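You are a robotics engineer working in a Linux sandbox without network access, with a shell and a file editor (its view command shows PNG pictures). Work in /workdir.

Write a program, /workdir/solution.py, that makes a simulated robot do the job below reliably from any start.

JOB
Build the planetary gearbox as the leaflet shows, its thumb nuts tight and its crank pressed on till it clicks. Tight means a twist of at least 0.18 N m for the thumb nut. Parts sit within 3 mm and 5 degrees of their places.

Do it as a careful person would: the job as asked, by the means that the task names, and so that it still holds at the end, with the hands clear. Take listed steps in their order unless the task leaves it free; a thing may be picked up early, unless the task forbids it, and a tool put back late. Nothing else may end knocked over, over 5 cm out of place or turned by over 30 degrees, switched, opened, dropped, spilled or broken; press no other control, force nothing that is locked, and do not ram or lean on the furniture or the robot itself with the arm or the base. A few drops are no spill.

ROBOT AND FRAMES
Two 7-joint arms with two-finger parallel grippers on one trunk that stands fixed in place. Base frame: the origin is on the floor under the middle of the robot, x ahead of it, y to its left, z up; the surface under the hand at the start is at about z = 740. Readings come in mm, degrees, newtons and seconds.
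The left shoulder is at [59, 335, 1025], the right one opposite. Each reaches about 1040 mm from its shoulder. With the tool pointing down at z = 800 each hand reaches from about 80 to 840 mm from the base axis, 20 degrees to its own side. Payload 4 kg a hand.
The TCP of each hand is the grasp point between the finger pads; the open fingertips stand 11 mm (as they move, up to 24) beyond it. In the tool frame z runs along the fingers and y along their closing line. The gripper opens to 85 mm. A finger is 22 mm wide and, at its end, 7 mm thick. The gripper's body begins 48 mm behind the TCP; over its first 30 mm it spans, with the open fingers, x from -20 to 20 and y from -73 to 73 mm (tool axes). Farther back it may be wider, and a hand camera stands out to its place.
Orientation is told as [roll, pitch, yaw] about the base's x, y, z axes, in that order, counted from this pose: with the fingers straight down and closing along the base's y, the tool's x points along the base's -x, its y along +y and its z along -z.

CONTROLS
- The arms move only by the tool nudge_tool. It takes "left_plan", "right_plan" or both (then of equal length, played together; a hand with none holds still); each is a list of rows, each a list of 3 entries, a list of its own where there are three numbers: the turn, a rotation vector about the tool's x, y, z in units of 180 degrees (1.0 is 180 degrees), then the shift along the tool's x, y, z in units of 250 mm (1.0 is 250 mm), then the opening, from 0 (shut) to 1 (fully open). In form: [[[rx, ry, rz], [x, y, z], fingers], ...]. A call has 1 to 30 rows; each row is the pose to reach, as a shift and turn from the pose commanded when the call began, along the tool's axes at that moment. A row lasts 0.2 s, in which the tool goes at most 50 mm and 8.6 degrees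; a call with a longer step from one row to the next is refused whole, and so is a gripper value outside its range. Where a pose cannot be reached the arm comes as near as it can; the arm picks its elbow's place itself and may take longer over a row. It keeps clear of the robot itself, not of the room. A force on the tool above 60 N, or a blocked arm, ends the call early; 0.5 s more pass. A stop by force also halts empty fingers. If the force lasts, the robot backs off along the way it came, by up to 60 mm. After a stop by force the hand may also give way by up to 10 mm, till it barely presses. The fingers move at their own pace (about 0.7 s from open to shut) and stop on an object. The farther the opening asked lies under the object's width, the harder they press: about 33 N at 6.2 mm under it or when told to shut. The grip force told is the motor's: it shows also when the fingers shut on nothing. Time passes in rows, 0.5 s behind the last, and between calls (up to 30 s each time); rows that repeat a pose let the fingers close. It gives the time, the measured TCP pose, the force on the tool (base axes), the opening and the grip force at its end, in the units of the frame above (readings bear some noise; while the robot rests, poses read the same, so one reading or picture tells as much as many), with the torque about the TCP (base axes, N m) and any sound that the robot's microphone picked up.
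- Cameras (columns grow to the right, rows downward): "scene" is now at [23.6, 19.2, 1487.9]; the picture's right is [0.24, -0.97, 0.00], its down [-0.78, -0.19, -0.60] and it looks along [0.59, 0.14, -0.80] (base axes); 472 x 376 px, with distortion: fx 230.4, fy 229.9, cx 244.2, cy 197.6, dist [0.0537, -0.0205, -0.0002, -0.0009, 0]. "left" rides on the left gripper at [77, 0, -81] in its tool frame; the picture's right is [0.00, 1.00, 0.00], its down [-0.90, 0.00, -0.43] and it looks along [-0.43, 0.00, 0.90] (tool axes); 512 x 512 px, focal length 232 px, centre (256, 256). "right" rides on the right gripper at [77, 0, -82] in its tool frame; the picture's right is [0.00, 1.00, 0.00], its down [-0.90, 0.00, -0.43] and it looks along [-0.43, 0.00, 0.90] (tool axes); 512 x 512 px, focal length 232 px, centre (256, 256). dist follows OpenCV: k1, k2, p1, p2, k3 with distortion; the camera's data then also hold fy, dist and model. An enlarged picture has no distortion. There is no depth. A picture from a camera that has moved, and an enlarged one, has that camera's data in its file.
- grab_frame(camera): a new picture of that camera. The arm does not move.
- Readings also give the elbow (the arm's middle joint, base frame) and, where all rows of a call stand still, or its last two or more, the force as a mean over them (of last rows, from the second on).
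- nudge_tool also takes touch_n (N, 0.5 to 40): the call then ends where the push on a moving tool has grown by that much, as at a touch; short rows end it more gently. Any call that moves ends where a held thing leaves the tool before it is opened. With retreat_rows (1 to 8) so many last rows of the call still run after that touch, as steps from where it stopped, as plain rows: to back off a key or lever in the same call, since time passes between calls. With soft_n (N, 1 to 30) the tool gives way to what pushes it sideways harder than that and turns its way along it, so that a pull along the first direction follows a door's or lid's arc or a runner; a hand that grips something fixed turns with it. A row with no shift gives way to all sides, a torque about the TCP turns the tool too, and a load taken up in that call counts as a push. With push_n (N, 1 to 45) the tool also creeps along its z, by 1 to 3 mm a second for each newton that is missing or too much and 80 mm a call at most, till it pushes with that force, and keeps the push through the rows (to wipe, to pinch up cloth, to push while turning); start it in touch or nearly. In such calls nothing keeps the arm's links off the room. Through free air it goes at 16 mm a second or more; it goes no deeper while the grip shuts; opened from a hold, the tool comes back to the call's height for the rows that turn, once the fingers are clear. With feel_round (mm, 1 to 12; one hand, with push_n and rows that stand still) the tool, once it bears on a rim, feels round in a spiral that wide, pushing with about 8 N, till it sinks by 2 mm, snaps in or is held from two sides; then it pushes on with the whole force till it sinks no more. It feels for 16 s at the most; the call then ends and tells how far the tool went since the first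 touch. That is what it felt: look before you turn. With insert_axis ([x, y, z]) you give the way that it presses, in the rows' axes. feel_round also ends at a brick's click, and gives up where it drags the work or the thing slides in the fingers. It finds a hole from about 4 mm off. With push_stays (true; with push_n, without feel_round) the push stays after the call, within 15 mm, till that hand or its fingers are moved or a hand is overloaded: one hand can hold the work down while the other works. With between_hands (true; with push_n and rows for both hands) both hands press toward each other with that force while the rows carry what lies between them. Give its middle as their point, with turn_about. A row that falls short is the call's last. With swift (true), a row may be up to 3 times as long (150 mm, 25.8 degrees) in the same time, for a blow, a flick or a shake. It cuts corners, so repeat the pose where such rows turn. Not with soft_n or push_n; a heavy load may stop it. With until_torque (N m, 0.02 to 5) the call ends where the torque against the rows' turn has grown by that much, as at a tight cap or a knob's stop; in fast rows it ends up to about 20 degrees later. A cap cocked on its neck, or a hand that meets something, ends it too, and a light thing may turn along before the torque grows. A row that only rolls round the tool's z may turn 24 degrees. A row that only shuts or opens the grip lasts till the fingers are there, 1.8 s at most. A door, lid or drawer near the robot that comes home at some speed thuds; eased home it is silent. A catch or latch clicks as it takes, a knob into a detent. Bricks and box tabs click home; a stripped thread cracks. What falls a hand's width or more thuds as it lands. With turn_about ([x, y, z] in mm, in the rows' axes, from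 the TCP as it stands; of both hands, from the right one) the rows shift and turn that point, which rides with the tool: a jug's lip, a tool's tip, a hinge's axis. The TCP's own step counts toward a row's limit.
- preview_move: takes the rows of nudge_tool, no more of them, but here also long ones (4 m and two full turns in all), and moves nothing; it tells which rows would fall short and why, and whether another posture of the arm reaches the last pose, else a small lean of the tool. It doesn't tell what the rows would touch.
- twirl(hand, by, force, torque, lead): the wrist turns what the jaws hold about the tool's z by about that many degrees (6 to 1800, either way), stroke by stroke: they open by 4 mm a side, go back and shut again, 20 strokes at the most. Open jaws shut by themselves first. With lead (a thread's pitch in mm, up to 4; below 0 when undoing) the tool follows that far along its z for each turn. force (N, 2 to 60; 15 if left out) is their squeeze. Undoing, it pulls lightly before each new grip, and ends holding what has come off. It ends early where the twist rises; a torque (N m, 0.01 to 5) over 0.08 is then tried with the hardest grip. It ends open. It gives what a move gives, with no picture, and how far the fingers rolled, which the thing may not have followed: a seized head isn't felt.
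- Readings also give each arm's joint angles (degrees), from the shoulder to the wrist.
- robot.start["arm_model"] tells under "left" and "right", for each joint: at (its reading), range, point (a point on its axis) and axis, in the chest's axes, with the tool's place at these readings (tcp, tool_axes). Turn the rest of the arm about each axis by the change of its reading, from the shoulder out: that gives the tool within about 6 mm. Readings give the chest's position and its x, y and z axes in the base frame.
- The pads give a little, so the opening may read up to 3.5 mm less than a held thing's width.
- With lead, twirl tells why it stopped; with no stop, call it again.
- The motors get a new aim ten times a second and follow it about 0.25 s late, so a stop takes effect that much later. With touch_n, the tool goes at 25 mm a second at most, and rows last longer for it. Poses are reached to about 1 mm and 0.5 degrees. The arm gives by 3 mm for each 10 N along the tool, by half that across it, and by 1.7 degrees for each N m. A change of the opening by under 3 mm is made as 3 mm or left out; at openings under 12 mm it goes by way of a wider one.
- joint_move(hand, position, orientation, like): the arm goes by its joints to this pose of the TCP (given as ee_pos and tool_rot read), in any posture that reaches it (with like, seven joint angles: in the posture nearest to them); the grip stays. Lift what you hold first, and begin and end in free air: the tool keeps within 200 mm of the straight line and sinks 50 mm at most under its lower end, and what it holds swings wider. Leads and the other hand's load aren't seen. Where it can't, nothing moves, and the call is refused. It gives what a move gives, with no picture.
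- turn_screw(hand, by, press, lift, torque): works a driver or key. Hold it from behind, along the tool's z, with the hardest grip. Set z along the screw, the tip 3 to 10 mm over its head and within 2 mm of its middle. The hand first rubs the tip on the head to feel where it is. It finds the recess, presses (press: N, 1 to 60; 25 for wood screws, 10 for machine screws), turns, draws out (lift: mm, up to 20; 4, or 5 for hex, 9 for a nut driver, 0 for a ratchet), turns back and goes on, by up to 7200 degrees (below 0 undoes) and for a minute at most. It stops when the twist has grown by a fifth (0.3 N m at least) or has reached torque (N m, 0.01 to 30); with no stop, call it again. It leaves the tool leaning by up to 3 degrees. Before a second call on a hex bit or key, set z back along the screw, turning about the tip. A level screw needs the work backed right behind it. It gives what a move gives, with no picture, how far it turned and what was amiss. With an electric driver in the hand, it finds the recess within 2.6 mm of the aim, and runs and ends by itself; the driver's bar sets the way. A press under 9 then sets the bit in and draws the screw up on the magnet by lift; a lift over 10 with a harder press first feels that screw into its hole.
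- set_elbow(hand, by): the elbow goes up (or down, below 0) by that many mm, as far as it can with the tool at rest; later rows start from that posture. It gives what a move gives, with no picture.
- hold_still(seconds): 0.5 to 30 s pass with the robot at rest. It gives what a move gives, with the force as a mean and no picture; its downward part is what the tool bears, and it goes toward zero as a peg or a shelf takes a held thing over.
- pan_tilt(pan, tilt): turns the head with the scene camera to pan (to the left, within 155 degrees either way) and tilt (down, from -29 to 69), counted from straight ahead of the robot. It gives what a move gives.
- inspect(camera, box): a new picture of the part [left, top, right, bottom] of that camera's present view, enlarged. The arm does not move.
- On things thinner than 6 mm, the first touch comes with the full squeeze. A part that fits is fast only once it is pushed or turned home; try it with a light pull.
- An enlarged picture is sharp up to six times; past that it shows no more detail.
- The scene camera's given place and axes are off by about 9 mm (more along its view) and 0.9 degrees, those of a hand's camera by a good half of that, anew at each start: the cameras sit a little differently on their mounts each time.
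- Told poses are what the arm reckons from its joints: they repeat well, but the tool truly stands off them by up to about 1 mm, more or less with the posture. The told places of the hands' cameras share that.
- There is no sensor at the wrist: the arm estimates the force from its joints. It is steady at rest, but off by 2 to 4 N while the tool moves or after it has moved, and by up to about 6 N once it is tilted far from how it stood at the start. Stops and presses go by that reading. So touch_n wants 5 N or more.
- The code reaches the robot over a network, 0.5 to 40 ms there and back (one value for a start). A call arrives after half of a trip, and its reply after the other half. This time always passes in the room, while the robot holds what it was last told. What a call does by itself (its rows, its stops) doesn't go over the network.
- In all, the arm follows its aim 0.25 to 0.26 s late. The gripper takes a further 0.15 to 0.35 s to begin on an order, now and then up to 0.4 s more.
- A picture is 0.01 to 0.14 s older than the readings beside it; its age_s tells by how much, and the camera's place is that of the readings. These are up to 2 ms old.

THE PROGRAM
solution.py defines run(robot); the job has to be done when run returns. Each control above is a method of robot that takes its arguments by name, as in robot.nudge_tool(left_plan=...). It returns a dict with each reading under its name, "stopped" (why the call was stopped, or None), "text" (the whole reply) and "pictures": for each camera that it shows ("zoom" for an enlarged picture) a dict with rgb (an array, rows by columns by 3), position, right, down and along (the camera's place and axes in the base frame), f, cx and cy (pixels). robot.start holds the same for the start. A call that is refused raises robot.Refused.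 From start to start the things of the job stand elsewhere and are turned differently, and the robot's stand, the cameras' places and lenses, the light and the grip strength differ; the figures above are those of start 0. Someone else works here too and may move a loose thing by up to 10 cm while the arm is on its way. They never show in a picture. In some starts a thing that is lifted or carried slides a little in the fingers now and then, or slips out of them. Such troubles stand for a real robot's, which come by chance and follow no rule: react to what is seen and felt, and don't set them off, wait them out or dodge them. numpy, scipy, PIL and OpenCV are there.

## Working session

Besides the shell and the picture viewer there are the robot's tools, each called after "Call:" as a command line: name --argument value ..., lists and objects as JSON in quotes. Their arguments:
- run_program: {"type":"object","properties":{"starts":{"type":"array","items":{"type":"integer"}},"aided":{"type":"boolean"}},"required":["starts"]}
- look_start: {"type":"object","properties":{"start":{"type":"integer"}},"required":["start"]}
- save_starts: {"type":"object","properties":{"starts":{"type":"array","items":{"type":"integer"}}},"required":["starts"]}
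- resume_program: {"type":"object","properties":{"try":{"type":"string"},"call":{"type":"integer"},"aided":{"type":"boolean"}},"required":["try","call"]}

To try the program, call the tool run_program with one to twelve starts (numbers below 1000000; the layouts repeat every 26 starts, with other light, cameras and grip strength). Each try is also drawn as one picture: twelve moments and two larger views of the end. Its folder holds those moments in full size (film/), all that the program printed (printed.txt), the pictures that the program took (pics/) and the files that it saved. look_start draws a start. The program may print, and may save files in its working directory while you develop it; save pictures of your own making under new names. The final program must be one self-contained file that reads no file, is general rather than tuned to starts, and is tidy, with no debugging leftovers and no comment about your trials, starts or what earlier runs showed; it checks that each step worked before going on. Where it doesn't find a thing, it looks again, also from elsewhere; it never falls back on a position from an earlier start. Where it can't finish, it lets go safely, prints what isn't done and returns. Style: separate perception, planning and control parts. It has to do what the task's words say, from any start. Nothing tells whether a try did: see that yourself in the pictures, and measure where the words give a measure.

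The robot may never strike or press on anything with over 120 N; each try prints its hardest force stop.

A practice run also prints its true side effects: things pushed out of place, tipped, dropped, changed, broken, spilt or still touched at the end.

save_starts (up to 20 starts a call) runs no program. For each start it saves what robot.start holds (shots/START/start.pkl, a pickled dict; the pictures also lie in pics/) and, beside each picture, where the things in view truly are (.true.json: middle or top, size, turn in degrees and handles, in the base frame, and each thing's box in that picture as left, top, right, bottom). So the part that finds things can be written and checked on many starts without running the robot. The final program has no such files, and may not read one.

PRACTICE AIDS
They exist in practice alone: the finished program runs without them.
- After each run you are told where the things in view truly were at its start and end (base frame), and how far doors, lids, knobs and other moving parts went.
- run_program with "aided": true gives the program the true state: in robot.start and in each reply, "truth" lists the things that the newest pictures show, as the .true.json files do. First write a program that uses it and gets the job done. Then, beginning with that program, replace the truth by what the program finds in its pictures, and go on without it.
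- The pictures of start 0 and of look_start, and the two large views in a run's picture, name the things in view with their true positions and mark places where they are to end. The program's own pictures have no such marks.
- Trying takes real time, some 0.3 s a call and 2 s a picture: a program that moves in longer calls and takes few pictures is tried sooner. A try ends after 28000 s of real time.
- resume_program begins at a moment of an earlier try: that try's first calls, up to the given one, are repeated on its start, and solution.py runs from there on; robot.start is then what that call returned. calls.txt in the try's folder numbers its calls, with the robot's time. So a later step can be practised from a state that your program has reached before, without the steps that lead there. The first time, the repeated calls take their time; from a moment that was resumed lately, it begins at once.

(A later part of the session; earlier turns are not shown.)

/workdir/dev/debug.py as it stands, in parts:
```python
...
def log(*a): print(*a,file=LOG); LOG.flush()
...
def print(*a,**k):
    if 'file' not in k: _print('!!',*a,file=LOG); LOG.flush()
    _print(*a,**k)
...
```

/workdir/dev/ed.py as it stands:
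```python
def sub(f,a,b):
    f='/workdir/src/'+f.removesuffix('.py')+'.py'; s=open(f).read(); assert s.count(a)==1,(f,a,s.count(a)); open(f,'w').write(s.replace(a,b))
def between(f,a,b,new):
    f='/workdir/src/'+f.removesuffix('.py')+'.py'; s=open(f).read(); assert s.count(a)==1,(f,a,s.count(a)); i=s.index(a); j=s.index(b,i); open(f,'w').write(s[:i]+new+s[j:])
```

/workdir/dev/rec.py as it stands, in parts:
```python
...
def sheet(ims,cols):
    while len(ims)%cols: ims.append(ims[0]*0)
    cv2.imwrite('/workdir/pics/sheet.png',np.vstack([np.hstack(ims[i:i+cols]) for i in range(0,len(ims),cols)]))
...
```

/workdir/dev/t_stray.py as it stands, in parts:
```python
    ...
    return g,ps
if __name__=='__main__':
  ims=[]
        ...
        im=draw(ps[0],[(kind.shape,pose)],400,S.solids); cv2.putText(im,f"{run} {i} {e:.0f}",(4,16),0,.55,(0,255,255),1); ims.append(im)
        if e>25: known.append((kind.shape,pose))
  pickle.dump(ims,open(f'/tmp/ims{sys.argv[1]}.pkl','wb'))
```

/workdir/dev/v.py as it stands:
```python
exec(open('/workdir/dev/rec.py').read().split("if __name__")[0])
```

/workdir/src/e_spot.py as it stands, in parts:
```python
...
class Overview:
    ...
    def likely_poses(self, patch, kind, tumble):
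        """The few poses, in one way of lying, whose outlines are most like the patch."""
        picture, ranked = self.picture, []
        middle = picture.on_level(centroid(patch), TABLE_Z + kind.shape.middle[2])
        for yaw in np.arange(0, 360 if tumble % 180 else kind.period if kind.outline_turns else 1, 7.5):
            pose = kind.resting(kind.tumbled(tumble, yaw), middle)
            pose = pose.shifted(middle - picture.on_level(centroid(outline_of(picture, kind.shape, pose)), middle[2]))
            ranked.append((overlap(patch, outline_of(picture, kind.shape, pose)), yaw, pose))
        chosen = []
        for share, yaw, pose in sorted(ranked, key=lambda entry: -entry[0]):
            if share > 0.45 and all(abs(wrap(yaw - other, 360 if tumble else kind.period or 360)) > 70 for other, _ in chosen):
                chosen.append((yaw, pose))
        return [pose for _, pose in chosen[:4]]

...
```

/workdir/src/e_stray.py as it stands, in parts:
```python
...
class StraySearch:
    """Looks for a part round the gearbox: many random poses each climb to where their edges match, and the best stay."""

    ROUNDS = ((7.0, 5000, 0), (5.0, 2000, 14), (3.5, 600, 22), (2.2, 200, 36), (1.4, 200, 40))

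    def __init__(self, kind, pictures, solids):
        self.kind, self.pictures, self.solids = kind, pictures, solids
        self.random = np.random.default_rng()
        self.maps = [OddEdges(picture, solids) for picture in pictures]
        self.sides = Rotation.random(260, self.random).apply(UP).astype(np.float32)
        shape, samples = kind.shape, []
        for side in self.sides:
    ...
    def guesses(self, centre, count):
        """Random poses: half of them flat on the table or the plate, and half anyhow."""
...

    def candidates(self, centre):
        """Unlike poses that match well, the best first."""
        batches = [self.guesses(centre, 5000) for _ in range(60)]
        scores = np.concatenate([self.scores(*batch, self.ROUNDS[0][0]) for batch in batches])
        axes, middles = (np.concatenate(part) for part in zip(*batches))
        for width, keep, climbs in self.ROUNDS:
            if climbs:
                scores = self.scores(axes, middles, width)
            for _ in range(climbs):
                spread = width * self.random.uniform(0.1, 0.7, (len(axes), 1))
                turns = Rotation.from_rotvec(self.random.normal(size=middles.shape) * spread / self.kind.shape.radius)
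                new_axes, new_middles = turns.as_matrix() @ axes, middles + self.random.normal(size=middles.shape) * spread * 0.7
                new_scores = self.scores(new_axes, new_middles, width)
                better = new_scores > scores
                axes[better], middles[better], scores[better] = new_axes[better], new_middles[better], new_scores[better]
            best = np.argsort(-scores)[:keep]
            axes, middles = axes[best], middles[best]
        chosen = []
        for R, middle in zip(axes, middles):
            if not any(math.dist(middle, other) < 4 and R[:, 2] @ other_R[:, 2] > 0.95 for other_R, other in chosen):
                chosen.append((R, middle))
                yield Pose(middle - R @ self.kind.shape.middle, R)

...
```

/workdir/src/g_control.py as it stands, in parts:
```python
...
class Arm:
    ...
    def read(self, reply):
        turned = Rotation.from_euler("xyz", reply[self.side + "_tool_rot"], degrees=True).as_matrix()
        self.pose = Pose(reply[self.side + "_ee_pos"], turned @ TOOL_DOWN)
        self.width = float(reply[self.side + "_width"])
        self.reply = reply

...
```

View /workdir/pics/sheet.png

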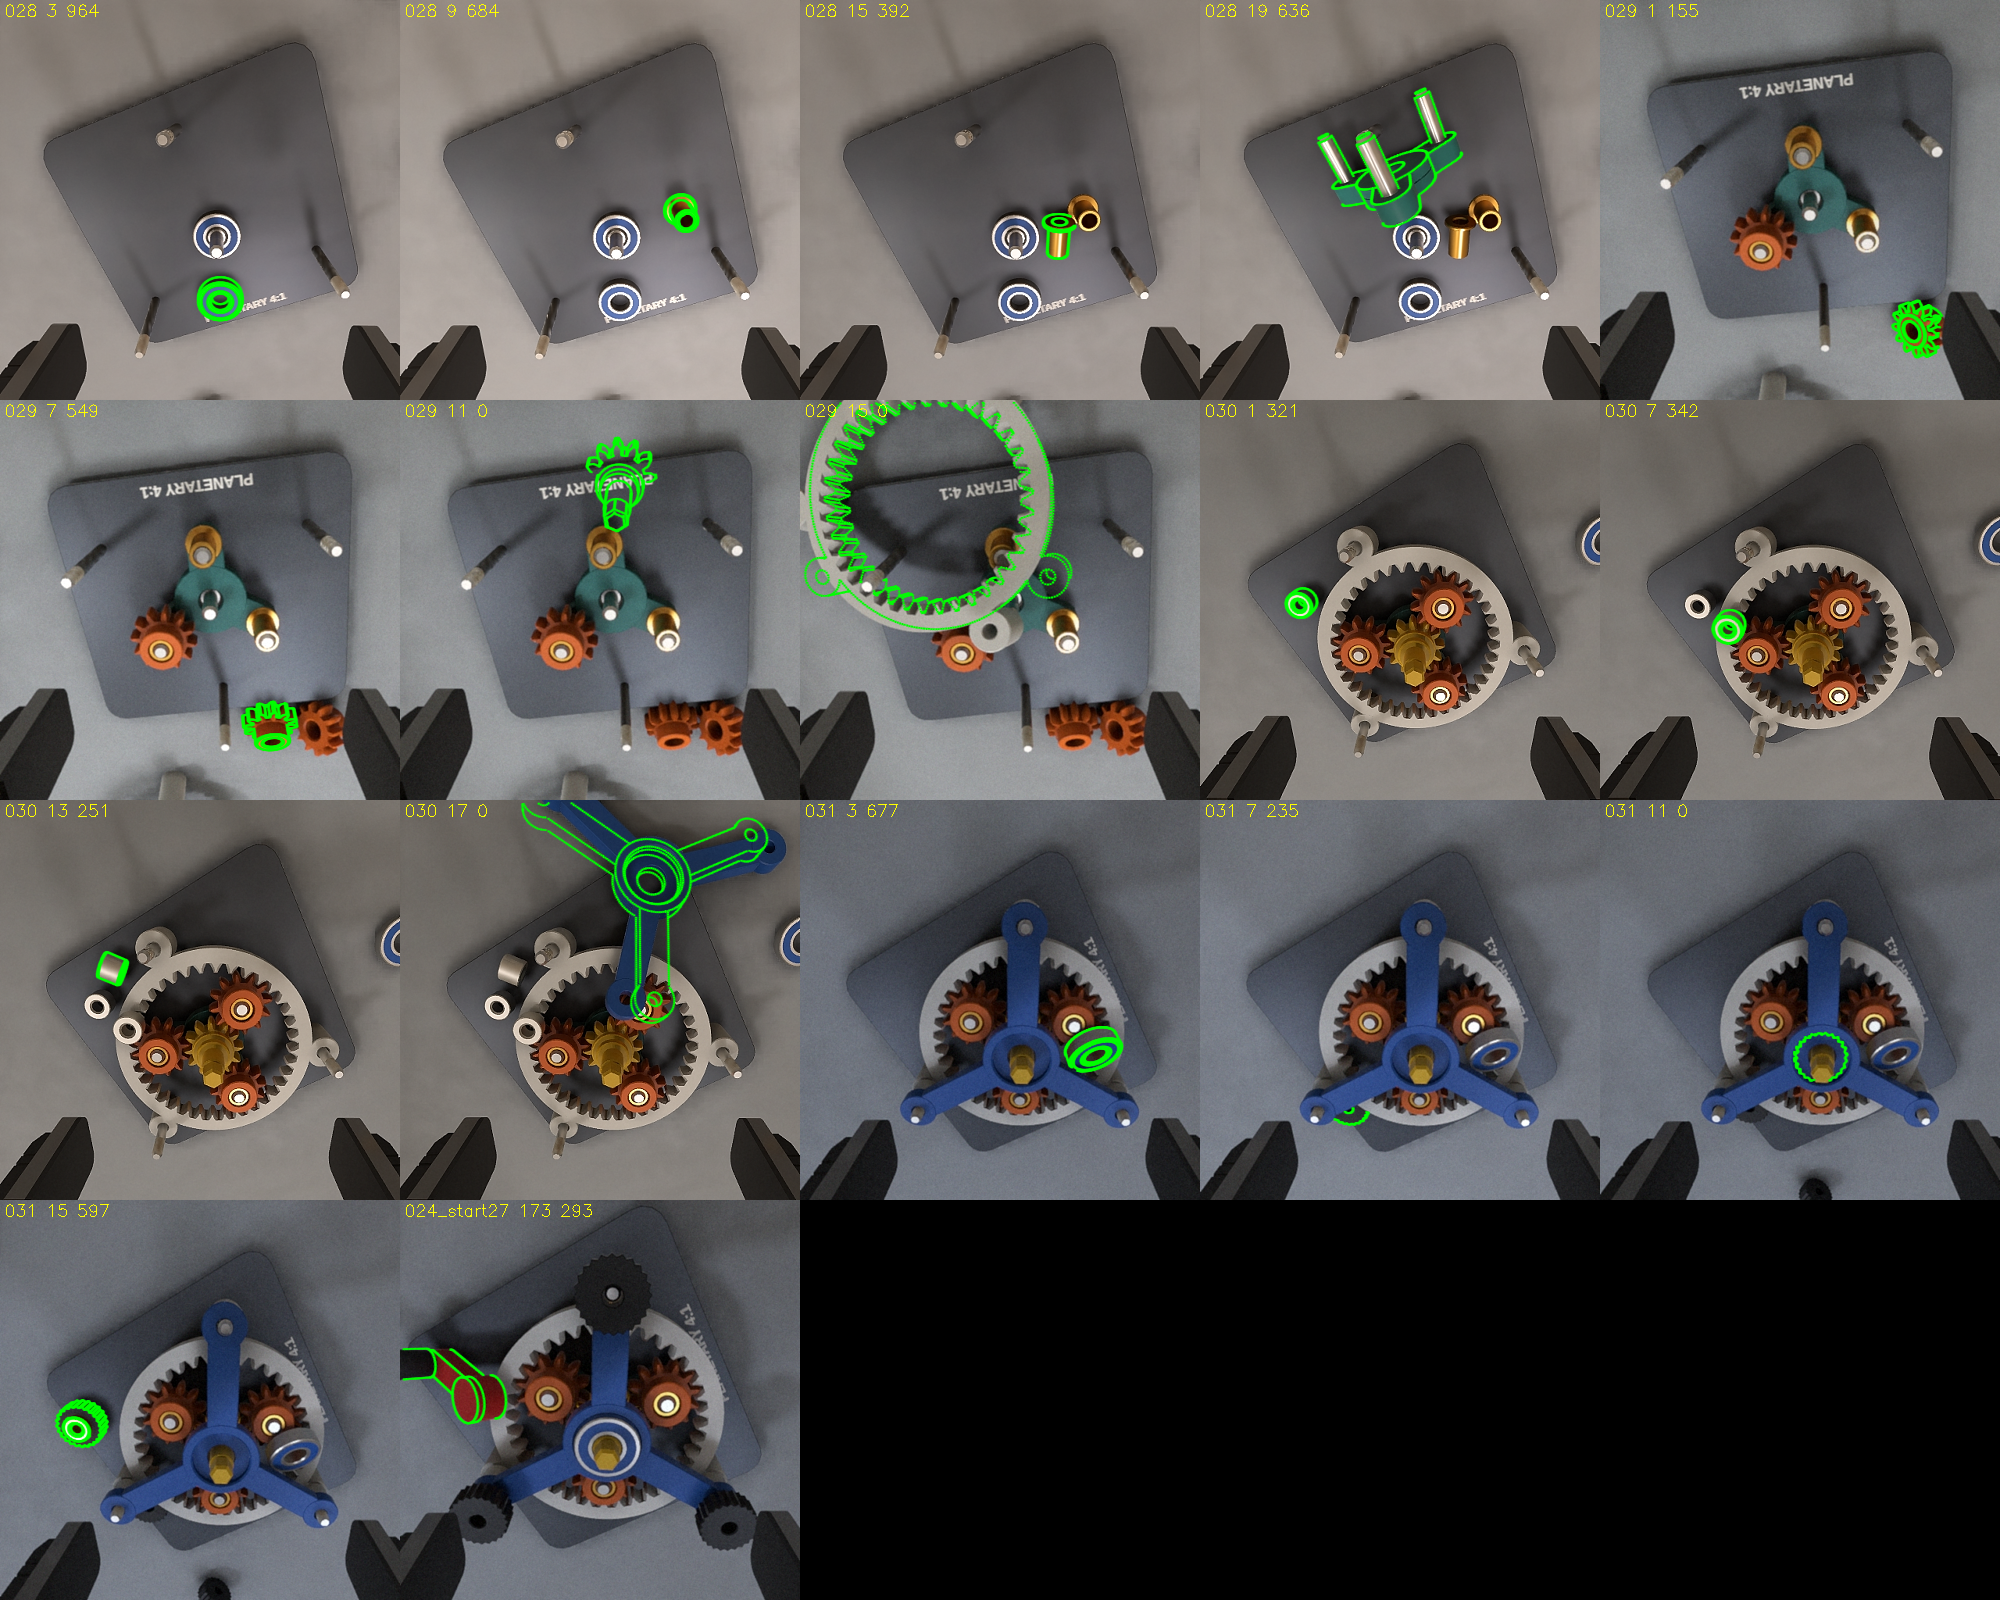

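```bash
cd /workdir; python3 - <<'E'
exec(open('/workdir/dev/ed.py').read())
between('e_stray','    def candidates(','        chosen = []','''    def varied(self, axes, middles, width):
        """The poses shaken a little: each about some point of the part, or about its axis."""
        shape, random, count = self.kind.shape, self.random, len(axes)
        spread = width * random.uniform(0.1, 0.7, (count, 1))
        turns = Rotation.from_rotvec(random.normal(size=(count, 3)) * spread / shape.radius).as_matrix()
        pivots = (axes @ (random.choice(shape.points, count) - shape.middle)[..., None])[..., 0]
        shifts = random.normal(size=(count, 3)) * spread * random.uniform(0, 0.9, (count, 1))
        if self.kind.period:
            spun = random.random(count) < 0.15
            pivots[spun], shifts[spun] = -axes[spun] @ shape.middle, 0
            turns[spun] = Rotation.from_rotvec(axes[spun, :, 2] * random.normal(0, 0.6, (spun.sum(), 1))).as_matrix()
        return turns @ axes, middles + pivots - (turns @ pivots[..., None])[..., 0] + shifts

    def candidates(self, centre):
        """Unlike poses that match well, the best first."""
        batches = [self.guesses(centre, 5000) for _ in range(60)]
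        scores = np.concatenate([self.scores(*batch, self.ROUNDS[0][0]) for batch in batches])
        axes, middles = (np.concatenate(part) for part in zip(*batches))
        for width, keep, climbs in self.ROUNDS:
            best = np.argsort(-scores)[:keep]
            axes, middles = axes[best], middles[best]
            scores = self.scores(axes, middles, width)
            for _ in range(climbs):
                new_axes, new_middles = self.varied(axes, middles, width)
                new_scores = self.scores(new_axes, new_middles, width)
                better = new_scores > scores
                axes[better], middles[better], scores[better] = new_axes[better], new_middles[better], new_scores[better]
        best = np.argsort(-scores)
        axes, middles = axes[best], middles[best]
''')
sub('e_stray','ROUNDS = ((7.0, 5000, 0), (5.0, 2000, 14), (3.5, 600, 22), (2.2, 200, 36), (1.4, 200, 40))','ROUNDS = ((7.0, 4000, 25), (4.5, 1500, 60), (2.8, 500, 150), (1.5, 200, 200))')
E
sed -i "s/^if __name__/if len(sys.argv)>1 and sys.argv[1] in 'cd': CASES={'029':[(15,RING),(1,PLANET),(15,RING)],'030':[(17,BRIDGE),(17,BRIDGE)],'024_start27':[(173,CRANK)]}\nif __name__/; s/if e>25: known/if e>25 and sys.argv[1] in 'ab': known/" dev/t_stray.py
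export OMP_NUM_THREADS=1 OPENBLAS_NUM_THREADS=1
(timeout 550 python3 -u dev/t_stray.py c 029 > /tmp/a.txt 2>&1 &  timeout 550 python3 -u dev/t_stray.py d 030 024_start27 > /tmp/b.txt 2>&1; wait); cat /tmp/a.txt /tmp/b.txt
```

```text
029 15 ring gear t 10 23 6 best 0 [675. 258. 767.] lean 24 sup 0.65 ev [1000, 1000, 993, 550, 633, 550, 0, 0, 0, 448]
029 1 planet gear t 3 16 3 best 0 [519. 171. 754.] lean 127 sup 0.5 ev [151, -30, -156, -6, 0, 0, 0, 0, -62, 136]
029 15 ring gear t 10 19 6 best 0 [680. 245. 767.] lean 24 sup 0.64 ev [1001, 991, 999, 0, 517, 502, 552, 0, 270, 0]
030 17 bridge t 12 20 5 best 2 [711.  69. 759.] lean 29 sup 0.77 ev [901, 898, 902, 0, 0, 0, 0, 0, 0, -198]
030 17 bridge t 11 17 6 best 0 [726.  92. 759.] lean 29 sup 0.77 ev [902, 901, 898, 736, 739, 0, 0, 0, 0, 0]
024_start27 173 crank t 7 20 5 best 0 [534. 120. 779.] lean 41 sup 0.67 ev [292, 0, 0, 0, 114, 0, 0, 0, 0, 0]
```

```bash
cd /workdir; tail -8 runs/031_start27/log.txt | cut -c1-250 | head -5; python3 - <<'E'
import glob,re,collections
S=collections.defaultdict(list)
for f in sorted(glob.glob('/workdir/runs/0[12]*/log.txt')):
    if int(f.split('/')[-2][:3])<19: continue
    L=open(f).read().split('\n')
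    for i,l in enumerate(L):
        if l.startswith('  take'):
            m=re.match(r'   fit #(\d+) (.*?) \[.*lean (\S+) sup (\S+)',L[i+1])
            if m: S[m[2]].append((float(m[4]),'not where' in L[i+2]+L[i+3],f.split('/')[-2][:3]+'/'+f.split('start')[1].split('/')[0],m[1]))
for k,v in S.items(): print(k,len(v),[(a,'X' if b else '',c,d) for a,b,c,d in sorted(v)[:5]])
E
python3 dev/rec.py 031 18-19 2 500; cp pics/sheet.png /tmp/s1.png; python3 dev/rec.py 024_start27 169,171 2 500; python3 -c "
import cv2,numpy as np
a=cv2.imread('/tmp/s1.png');b=cv2.imread('/workdir/pics/sheet.png');cv2.imwrite('/workdir/pics/sheet.png',np.hstack([a[:,:500],b]))"
```

```text
     fingers 0 -> 26.0 at [ 558.5 -138.5  769.4] force [-0.8, 1.0, -0.4]
SHOT thumb nut 17
  take right crank [610.43 -61.62 749.9 ] yaw 12.6 lean 90.0 tilt 45 wrist [663.  76. -57.]
   fit #18 crank [611.53 -59.84 749.9 ] yaw 12.4 lean 90.0 sup 0.45 d [-0.09  0.58  0.  ] [ 0.  -0.  -0.2]
!! SETBACK the crank is not where it was
bearing 51 [(0.7, '', '020/3', '149'), (0.74, '', '020/0', '130'), (0.76, '', '020/0', '23'), (0.79, '', '020/5', '133'), (0.8, '', '024/12', '136')]
carrier 20 [(0.67, '', '020/0', '33'), (0.68, '', '024/12', '30'), (0.7, '', '020/0', '30'), (0.72, '', '020/3', '46'), (0.72, '', '024/27', '30')]
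bush 80 [(0.6, '', '021/4', '3'), (0.61, '', '020/0', '40'), (0.62, '', '020/0', '47'), (0.63, '', '019/11', '55'), (0.63, '', '020/0', '54')]
planet gear 85 [(0.58, '', '019/2', '71'), (0.68, '', '019/2', '69'), (0.68, '', '020/3', '94'), (0.69, '', '019/11', '69'), (0.69, '', '019/2', '61')]
sun gear 30 [(0.54, '', '023/4', '6'), (0.58, '', '023/4', '29'), (0.59, '', '024/12', '92'), (0.61, '', '029/12', '10'), (0.63, '', '020/8', '89')]
ring gear 15 [(0.63, '', '020/7', '96'), (0.64, '', '020/0', '93'), (0.64, '', '020/3', '112'), (0.65, '', '019/1', '89'), (0.65, '', '020/5', '94')]
spacer 66 [(0.7, '', '020/8', '125'), (0.72, '', '020/0', '100'), (0.72, '', '020/0', '114'), (0.73, '', '024/9', '115'), (0.75, '', '020/0', '107')]
thumb nut 64 [(0.71, '', '019/2', '143'), (0.74, '', '020/0', '137'), (0.75, '', '020/0', '144'), (0.75, '', '020/0', '153'), (0.76, '', '024/27', '153')]
crank 120 [(0.49, '', '024/27', '169'), (0.49, '', '024/37', '169'), (0.5, '', '020/7', '169'), (0.5, '', '022/3', '2'), (0.5, '', '026/10', '6')]
bridge 14 [(0.73, '', '020/0', '121'), (0.73, '', '024/12', '129'), (0.74, '', '024/27', '130'), (0.77, '', '020/7', '128'), (0.78, '', '020/5', '124')]
```

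View /workdir/pics/sheet.png

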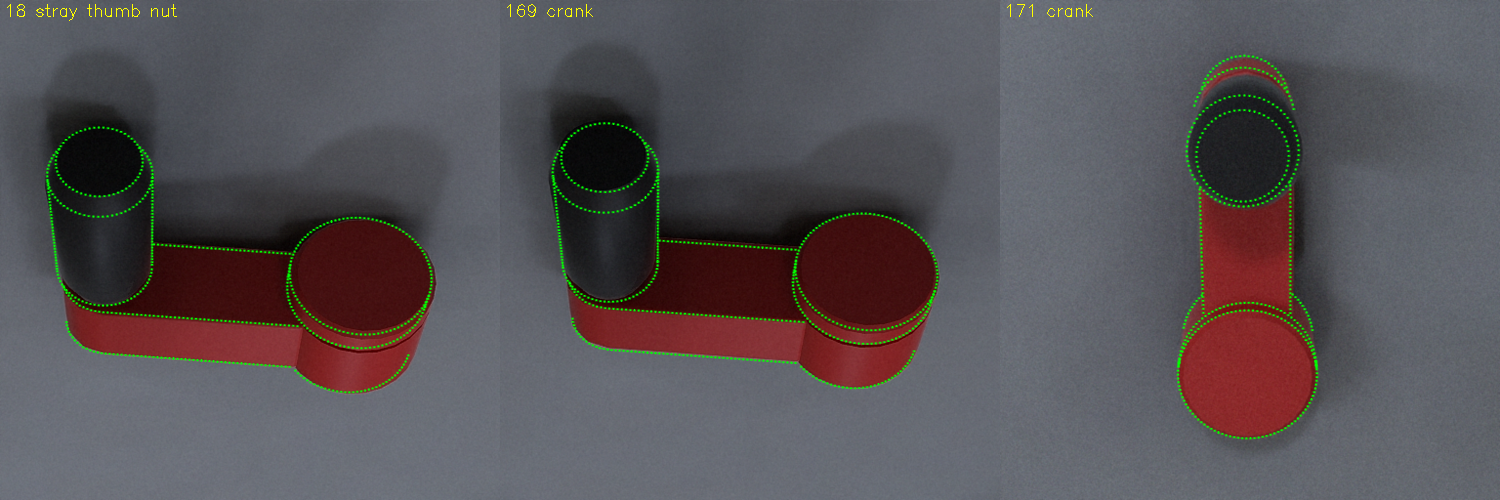

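```bash
cd /workdir; python3 - <<'E'
import glob,re,collections,numpy as np
for tag in ('held','onpin'):
  S=collections.defaultdict(list)
  for f in sorted(glob.glob('/workdir/runs/0[12]*/log.txt')):
    if int(f.split('/')[-2][:3])<20: continue
    for l in open(f):
        m=re.match(rf'   {tag} #(\d+) (.*?) sup (\S+)',l)
        if m: S[m[2]].append(float(m[3]))
  for k,v in S.items(): print(tag,k,len(v),'med',np.median(v),sorted(set(v))[:9])
v=[]
for f in sorted(glob.glob('/workdir/runs/02[04]*/log.txt')):
    L=[l for l in open(f) if ' group ' in l]
    v+=[float(re.search(r'sup (\S+)',l)[1]) for l in L if 'd [0. 0. 0.]' not in l and abs(float(re.search(r'group \[(.*?)\]',l)[1].split()[2])-740)<3]
print('gearbox',len(v),np.percentile(v,[0,0.5,1,2,5,50]))
E
```

```text
held bearing 53 med 0.94 [0.82, 0.88, 0.89, 0.9, 0.91, 0.92, 0.93, 0.94, 0.95]
held carrier 30 med 0.755 [0.68, 0.7, 0.72, 0.74, 0.75, 0.76, 0.77, 0.78, 0.79]
held bush 87 med 0.82 [0.62, 0.7, 0.72, 0.73, 0.74, 0.75, 0.76, 0.77, 0.78]
held planet gear 86 med 0.82 [0.54, 0.68, 0.69, 0.74, 0.75, 0.76, 0.77, 0.78, 0.79]
held sun gear 30 med 0.71 [0.55, 0.59, 0.6, 0.66, 0.67, 0.7, 0.71, 0.72, 0.73]
held ring gear 23 med 0.64 [0.6, 0.61, 0.62, 0.63, 0.64, 0.65, 0.66, 0.67]
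held spacer 84 med 0.92 [0.85, 0.86, 0.87, 0.88, 0.89, 0.9, 0.91, 0.92, 0.93]
held bridge 22 med 0.77 [0.71, 0.73, 0.74, 0.75, 0.76, 0.77, 0.79, 0.8, 0.81]
held thumb nut 84 med 0.79 [0.66, 0.67, 0.7, 0.71, 0.72, 0.73, 0.74, 0.75, 0.76]
held crank 81 med 0.64 [0.53, 0.54, 0.56, 0.57, 0.58, 0.59, 0.6, 0.61, 0.62]
onpin bearing 22 med 0.87 [0.72, 0.76, 0.8, 0.82, 0.83, 0.84, 0.85, 0.86, 0.87]
onpin carrier 11 med 0.73 [0.61, 0.66, 0.71, 0.72, 0.73, 0.74, 0.77, 0.78, 0.81]
onpin bush 33 med 0.76 [0.62, 0.64, 0.67, 0.69, 0.73, 0.74, 0.75, 0.76, 0.77]
onpin planet gear 34 med 0.76 [0.36, 0.69, 0.71, 0.73, 0.74, 0.75, 0.76, 0.77, 0.78]
onpin sun gear 11 med 0.67 [0.59, 0.64, 0.65, 0.67, 0.7, 0.71, 0.73]
onpin ring gear 11 med 0.7 [0.67, 0.68, 0.69, 0.7, 0.71, 0.72]
onpin spacer 33 med 0.89 [0.76, 0.77, 0.82, 0.83, 0.85, 0.86, 0.87, 0.88, 0.89]
onpin bridge 11 med 0.83 [0.76, 0.78, 0.8, 0.82, 0.83, 0.84, 0.86, 0.87]
onpin thumb nut 33 med 0.8 [0.69, 0.72, 0.73, 0.76, 0.78, 0.79, 0.8, 0.81, 0.82]
onpin crank 33 med 0.28 [0.19, 0.2, 0.22, 0.23, 0.24, 0.25, 0.28, 0.29, 0.3]
gearbox 640 [0.3     0.56195 0.59    0.6     0.63    0.72   ]
```

```bash
cd /workdir; grep -h "onpin.*crank" runs/020*/log.txt runs/021*/log.txt runs/022*/log.txt runs/024_start{9,12,37,10}/log.txt | cut -c1-90; grep -n -B3 -A3 "group.*sup 0.[34]" runs/02[04]*/log.txt | cut -c1-190 | head -30
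```

```text
   onpin #172 crank sup 0.57 d [-0.01 -0.2   0.75] [-0.8  0.1 -0.1]
   onpin #179 crank sup 0.57 d [0.14 0.   0.37] [ 0.   0.2 -0.3]
   onpin #179 crank sup 0.64 d [-0.19 -0.08  0.45] [-0.2  0.7  0.3]
   onpin #189 crank sup 0.63 d [ 0.36 -0.19  0.45] [ 0.  -0.1  0.7]
   onpin #125 crank sup 0.63 d [0.26 0.07 0.88] [0.5 0.  0.2]
   onpin #10 crank sup 0.69 d [-0.02 -0.11  1.38] [ 0.2 -0.2 -0.5]
   onpin #175 crank sup 0.62 d [ 0.29 -0.05 -0.2 ] [-0.1 -0.2 -0.3]
   onpin #180 crank sup 0.58 d [-0.03  0.04  0.58] [ 0.2  0.2 -0.4]
   onpin #177 crank sup 0.66 d [-0.47 -0.06  0.7 ] [-0.4 -0.1 -0.7]
runs/020_start0/log.txt-90-   lowered True [ 0.51 -0.18 -0.23] [-0.8, -0.8, -0.2]
runs/020_start0/log.txt-91-   held #50 bush sup 0.70 d [-0.17 -0.16  0.02] [ 0. -0. -0.]
runs/020_start0/log.txt-92-   fit #51 group [588.67 184.67 739.63] yaw -95.4 lean 0.5 sup 0.54 d [ 0.26 -0.14 -0.41] [ 0.4 -0.3  0.1]
runs/020_start0/log.txt:93:   fit #51 group [588.67 184.67 739.63] yaw -98.5 lean 0.5 sup 0.47 d [0. 0. 0.] [-0.   0.  -3.2]
runs/020_start0/log.txt:94:   fit #51 group [588.67 184.67 739.63] yaw -98.5 lean 0.5 sup 0.47 d [0. 0. 0.] [ 0.   0.  -1.2]
runs/020_start0/log.txt-95-     fingers 19 -> 18.9 at [607.8 208.2 794.2] force [-0.9, -1.5, -1.4]
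runs/020_start0/log.txt-96-   fit #52 group [589.04 184.36 740.1 ] yaw -95.4 lean 0.8 sup 0.66 d [-0.22 -0.03  0.48] [ 0.8 -0.2 -0. ]
runs/020_start0/log.txt-97-   fit #52 group [589.04 184.36 740.1 ] yaw -95.2 lean 0.8 sup 0.69 d [0. 0. 0.] [0.  0.  0.2]
--
runs/020_start0/log.txt-122-   lowered True [ 0.67 -0.53  1.07] [-1.4, 0.5, 2.2]
runs/020_start0/log.txt-123-   held #64 planet gear sup 0.76 d [-0.13 -0.12 -0.02] [-0.1  0.1  0.2]
runs/020_start0/log.txt-124-   fit #65 group [588.72 185.56 739.23] yaw -95.5 lean 0.7 sup 0.58 d [-0.41  0.36  0.53] [ 0.5  0.4 -0.1]
runs/020_start0/log.txt:125:   fit #65 group [588.72 185.56 739.23] yaw -93.3 lean 0.7 sup 0.44 d [0. 0. 0.] [-0.   0.   2.2]
runs/020_start0/log.txt:126:   fit #65 group [588.72 185.56 739.23] yaw -93.3 lean 0.7 sup 0.44 d [0. 0. 0.] [-0.   0.   2.2]
runs/020_start0/log.txt-127-     fingers 28 -> 27.6 at [602.1 158.2 800. ] force [-0.8, -0.1, -0.2]
runs/020_start0/log.txt-128-   fit #66 group [588.96 185.29 739.23] yaw -95.6 lean 0.2 sup 0.59 d [-0.03  0.09 -0.  ] [-0.1 -0.1 -0.1]
runs/020_start0/log.txt-129-   fit #66 group [588.96 185.29 739.23] yaw -97.3 lean 0.2 sup 0.55 d [0. 0. 0.] [ 0.   0.  -1.7]
--
runs/020_start5/log.txt-149-   lowered True [ 0.34 -0.65  0.24] [2.7, 0.8, 1.3]
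runs/020_start5/log.txt-150-   held #74 planet gear sup 0.82 d [ 0.18  0.09 -0.08] [0.  0.  0.1]
runs/020_start5/log.txt-151-   fit #75 group [570.96  95.34 739.57] yaw -85.6 lean 0.4 sup 0.60 d [-0.26 -0.21 -0.27] [-0.4  0.2  0.1]
runs/020_start5/log.txt:152:   fit #75 group [570.96  95.34 739.57] yaw -85.6 lean 0.4 sup 0.49 d [0. 0. 0.] [ 0. -0. -0.]
runs/020_start5/log.txt:153:   fit #75 group [570.96  95.34 739.57] yaw -85.6 lean 0.4 sup 0.49 d [0. 0. 0.] [ 0. -0. -0.]
runs/020_start5/log.txt-154-     fingers 28 -> 28.3 at [583.6 122.6 799.7] force [3.2, 0.9, 0.0]
runs/020_start5/log.txt-155-   fit #76 group [571.04  95.02 739.56] yaw -85.7 lean 0.2 sup 0.69 d [-0.08  0.22 -0.01] [ 0.2 -0.  -0.1]
runs/020_start5/log.txt-156-   fit #76 group [571.04  95.02 739.56] yaw -86.9 lean 0.2 sup 0.72 d [0. 0. 0.] [-0.   0.  -1.2]
--
runs/020_start5/log.txt-220-   lowered True [-0.29  0.52 -0.69] [-3.3, 0.9, -1.3]
runs/020_start5/log.txt-221-   held #104 spacer sup 0.92 d [ 0.19 -0.16  0.  ] [ 0. -0.  0.]
runs/020_start5/log.txt-222-   fit #105 group [572.26  95.26 739.72] yaw -85.5 lean 0.5 sup 0.59 d [ 0.35  0.11 -1.33] [-0.4 -0.3  0.4]
```

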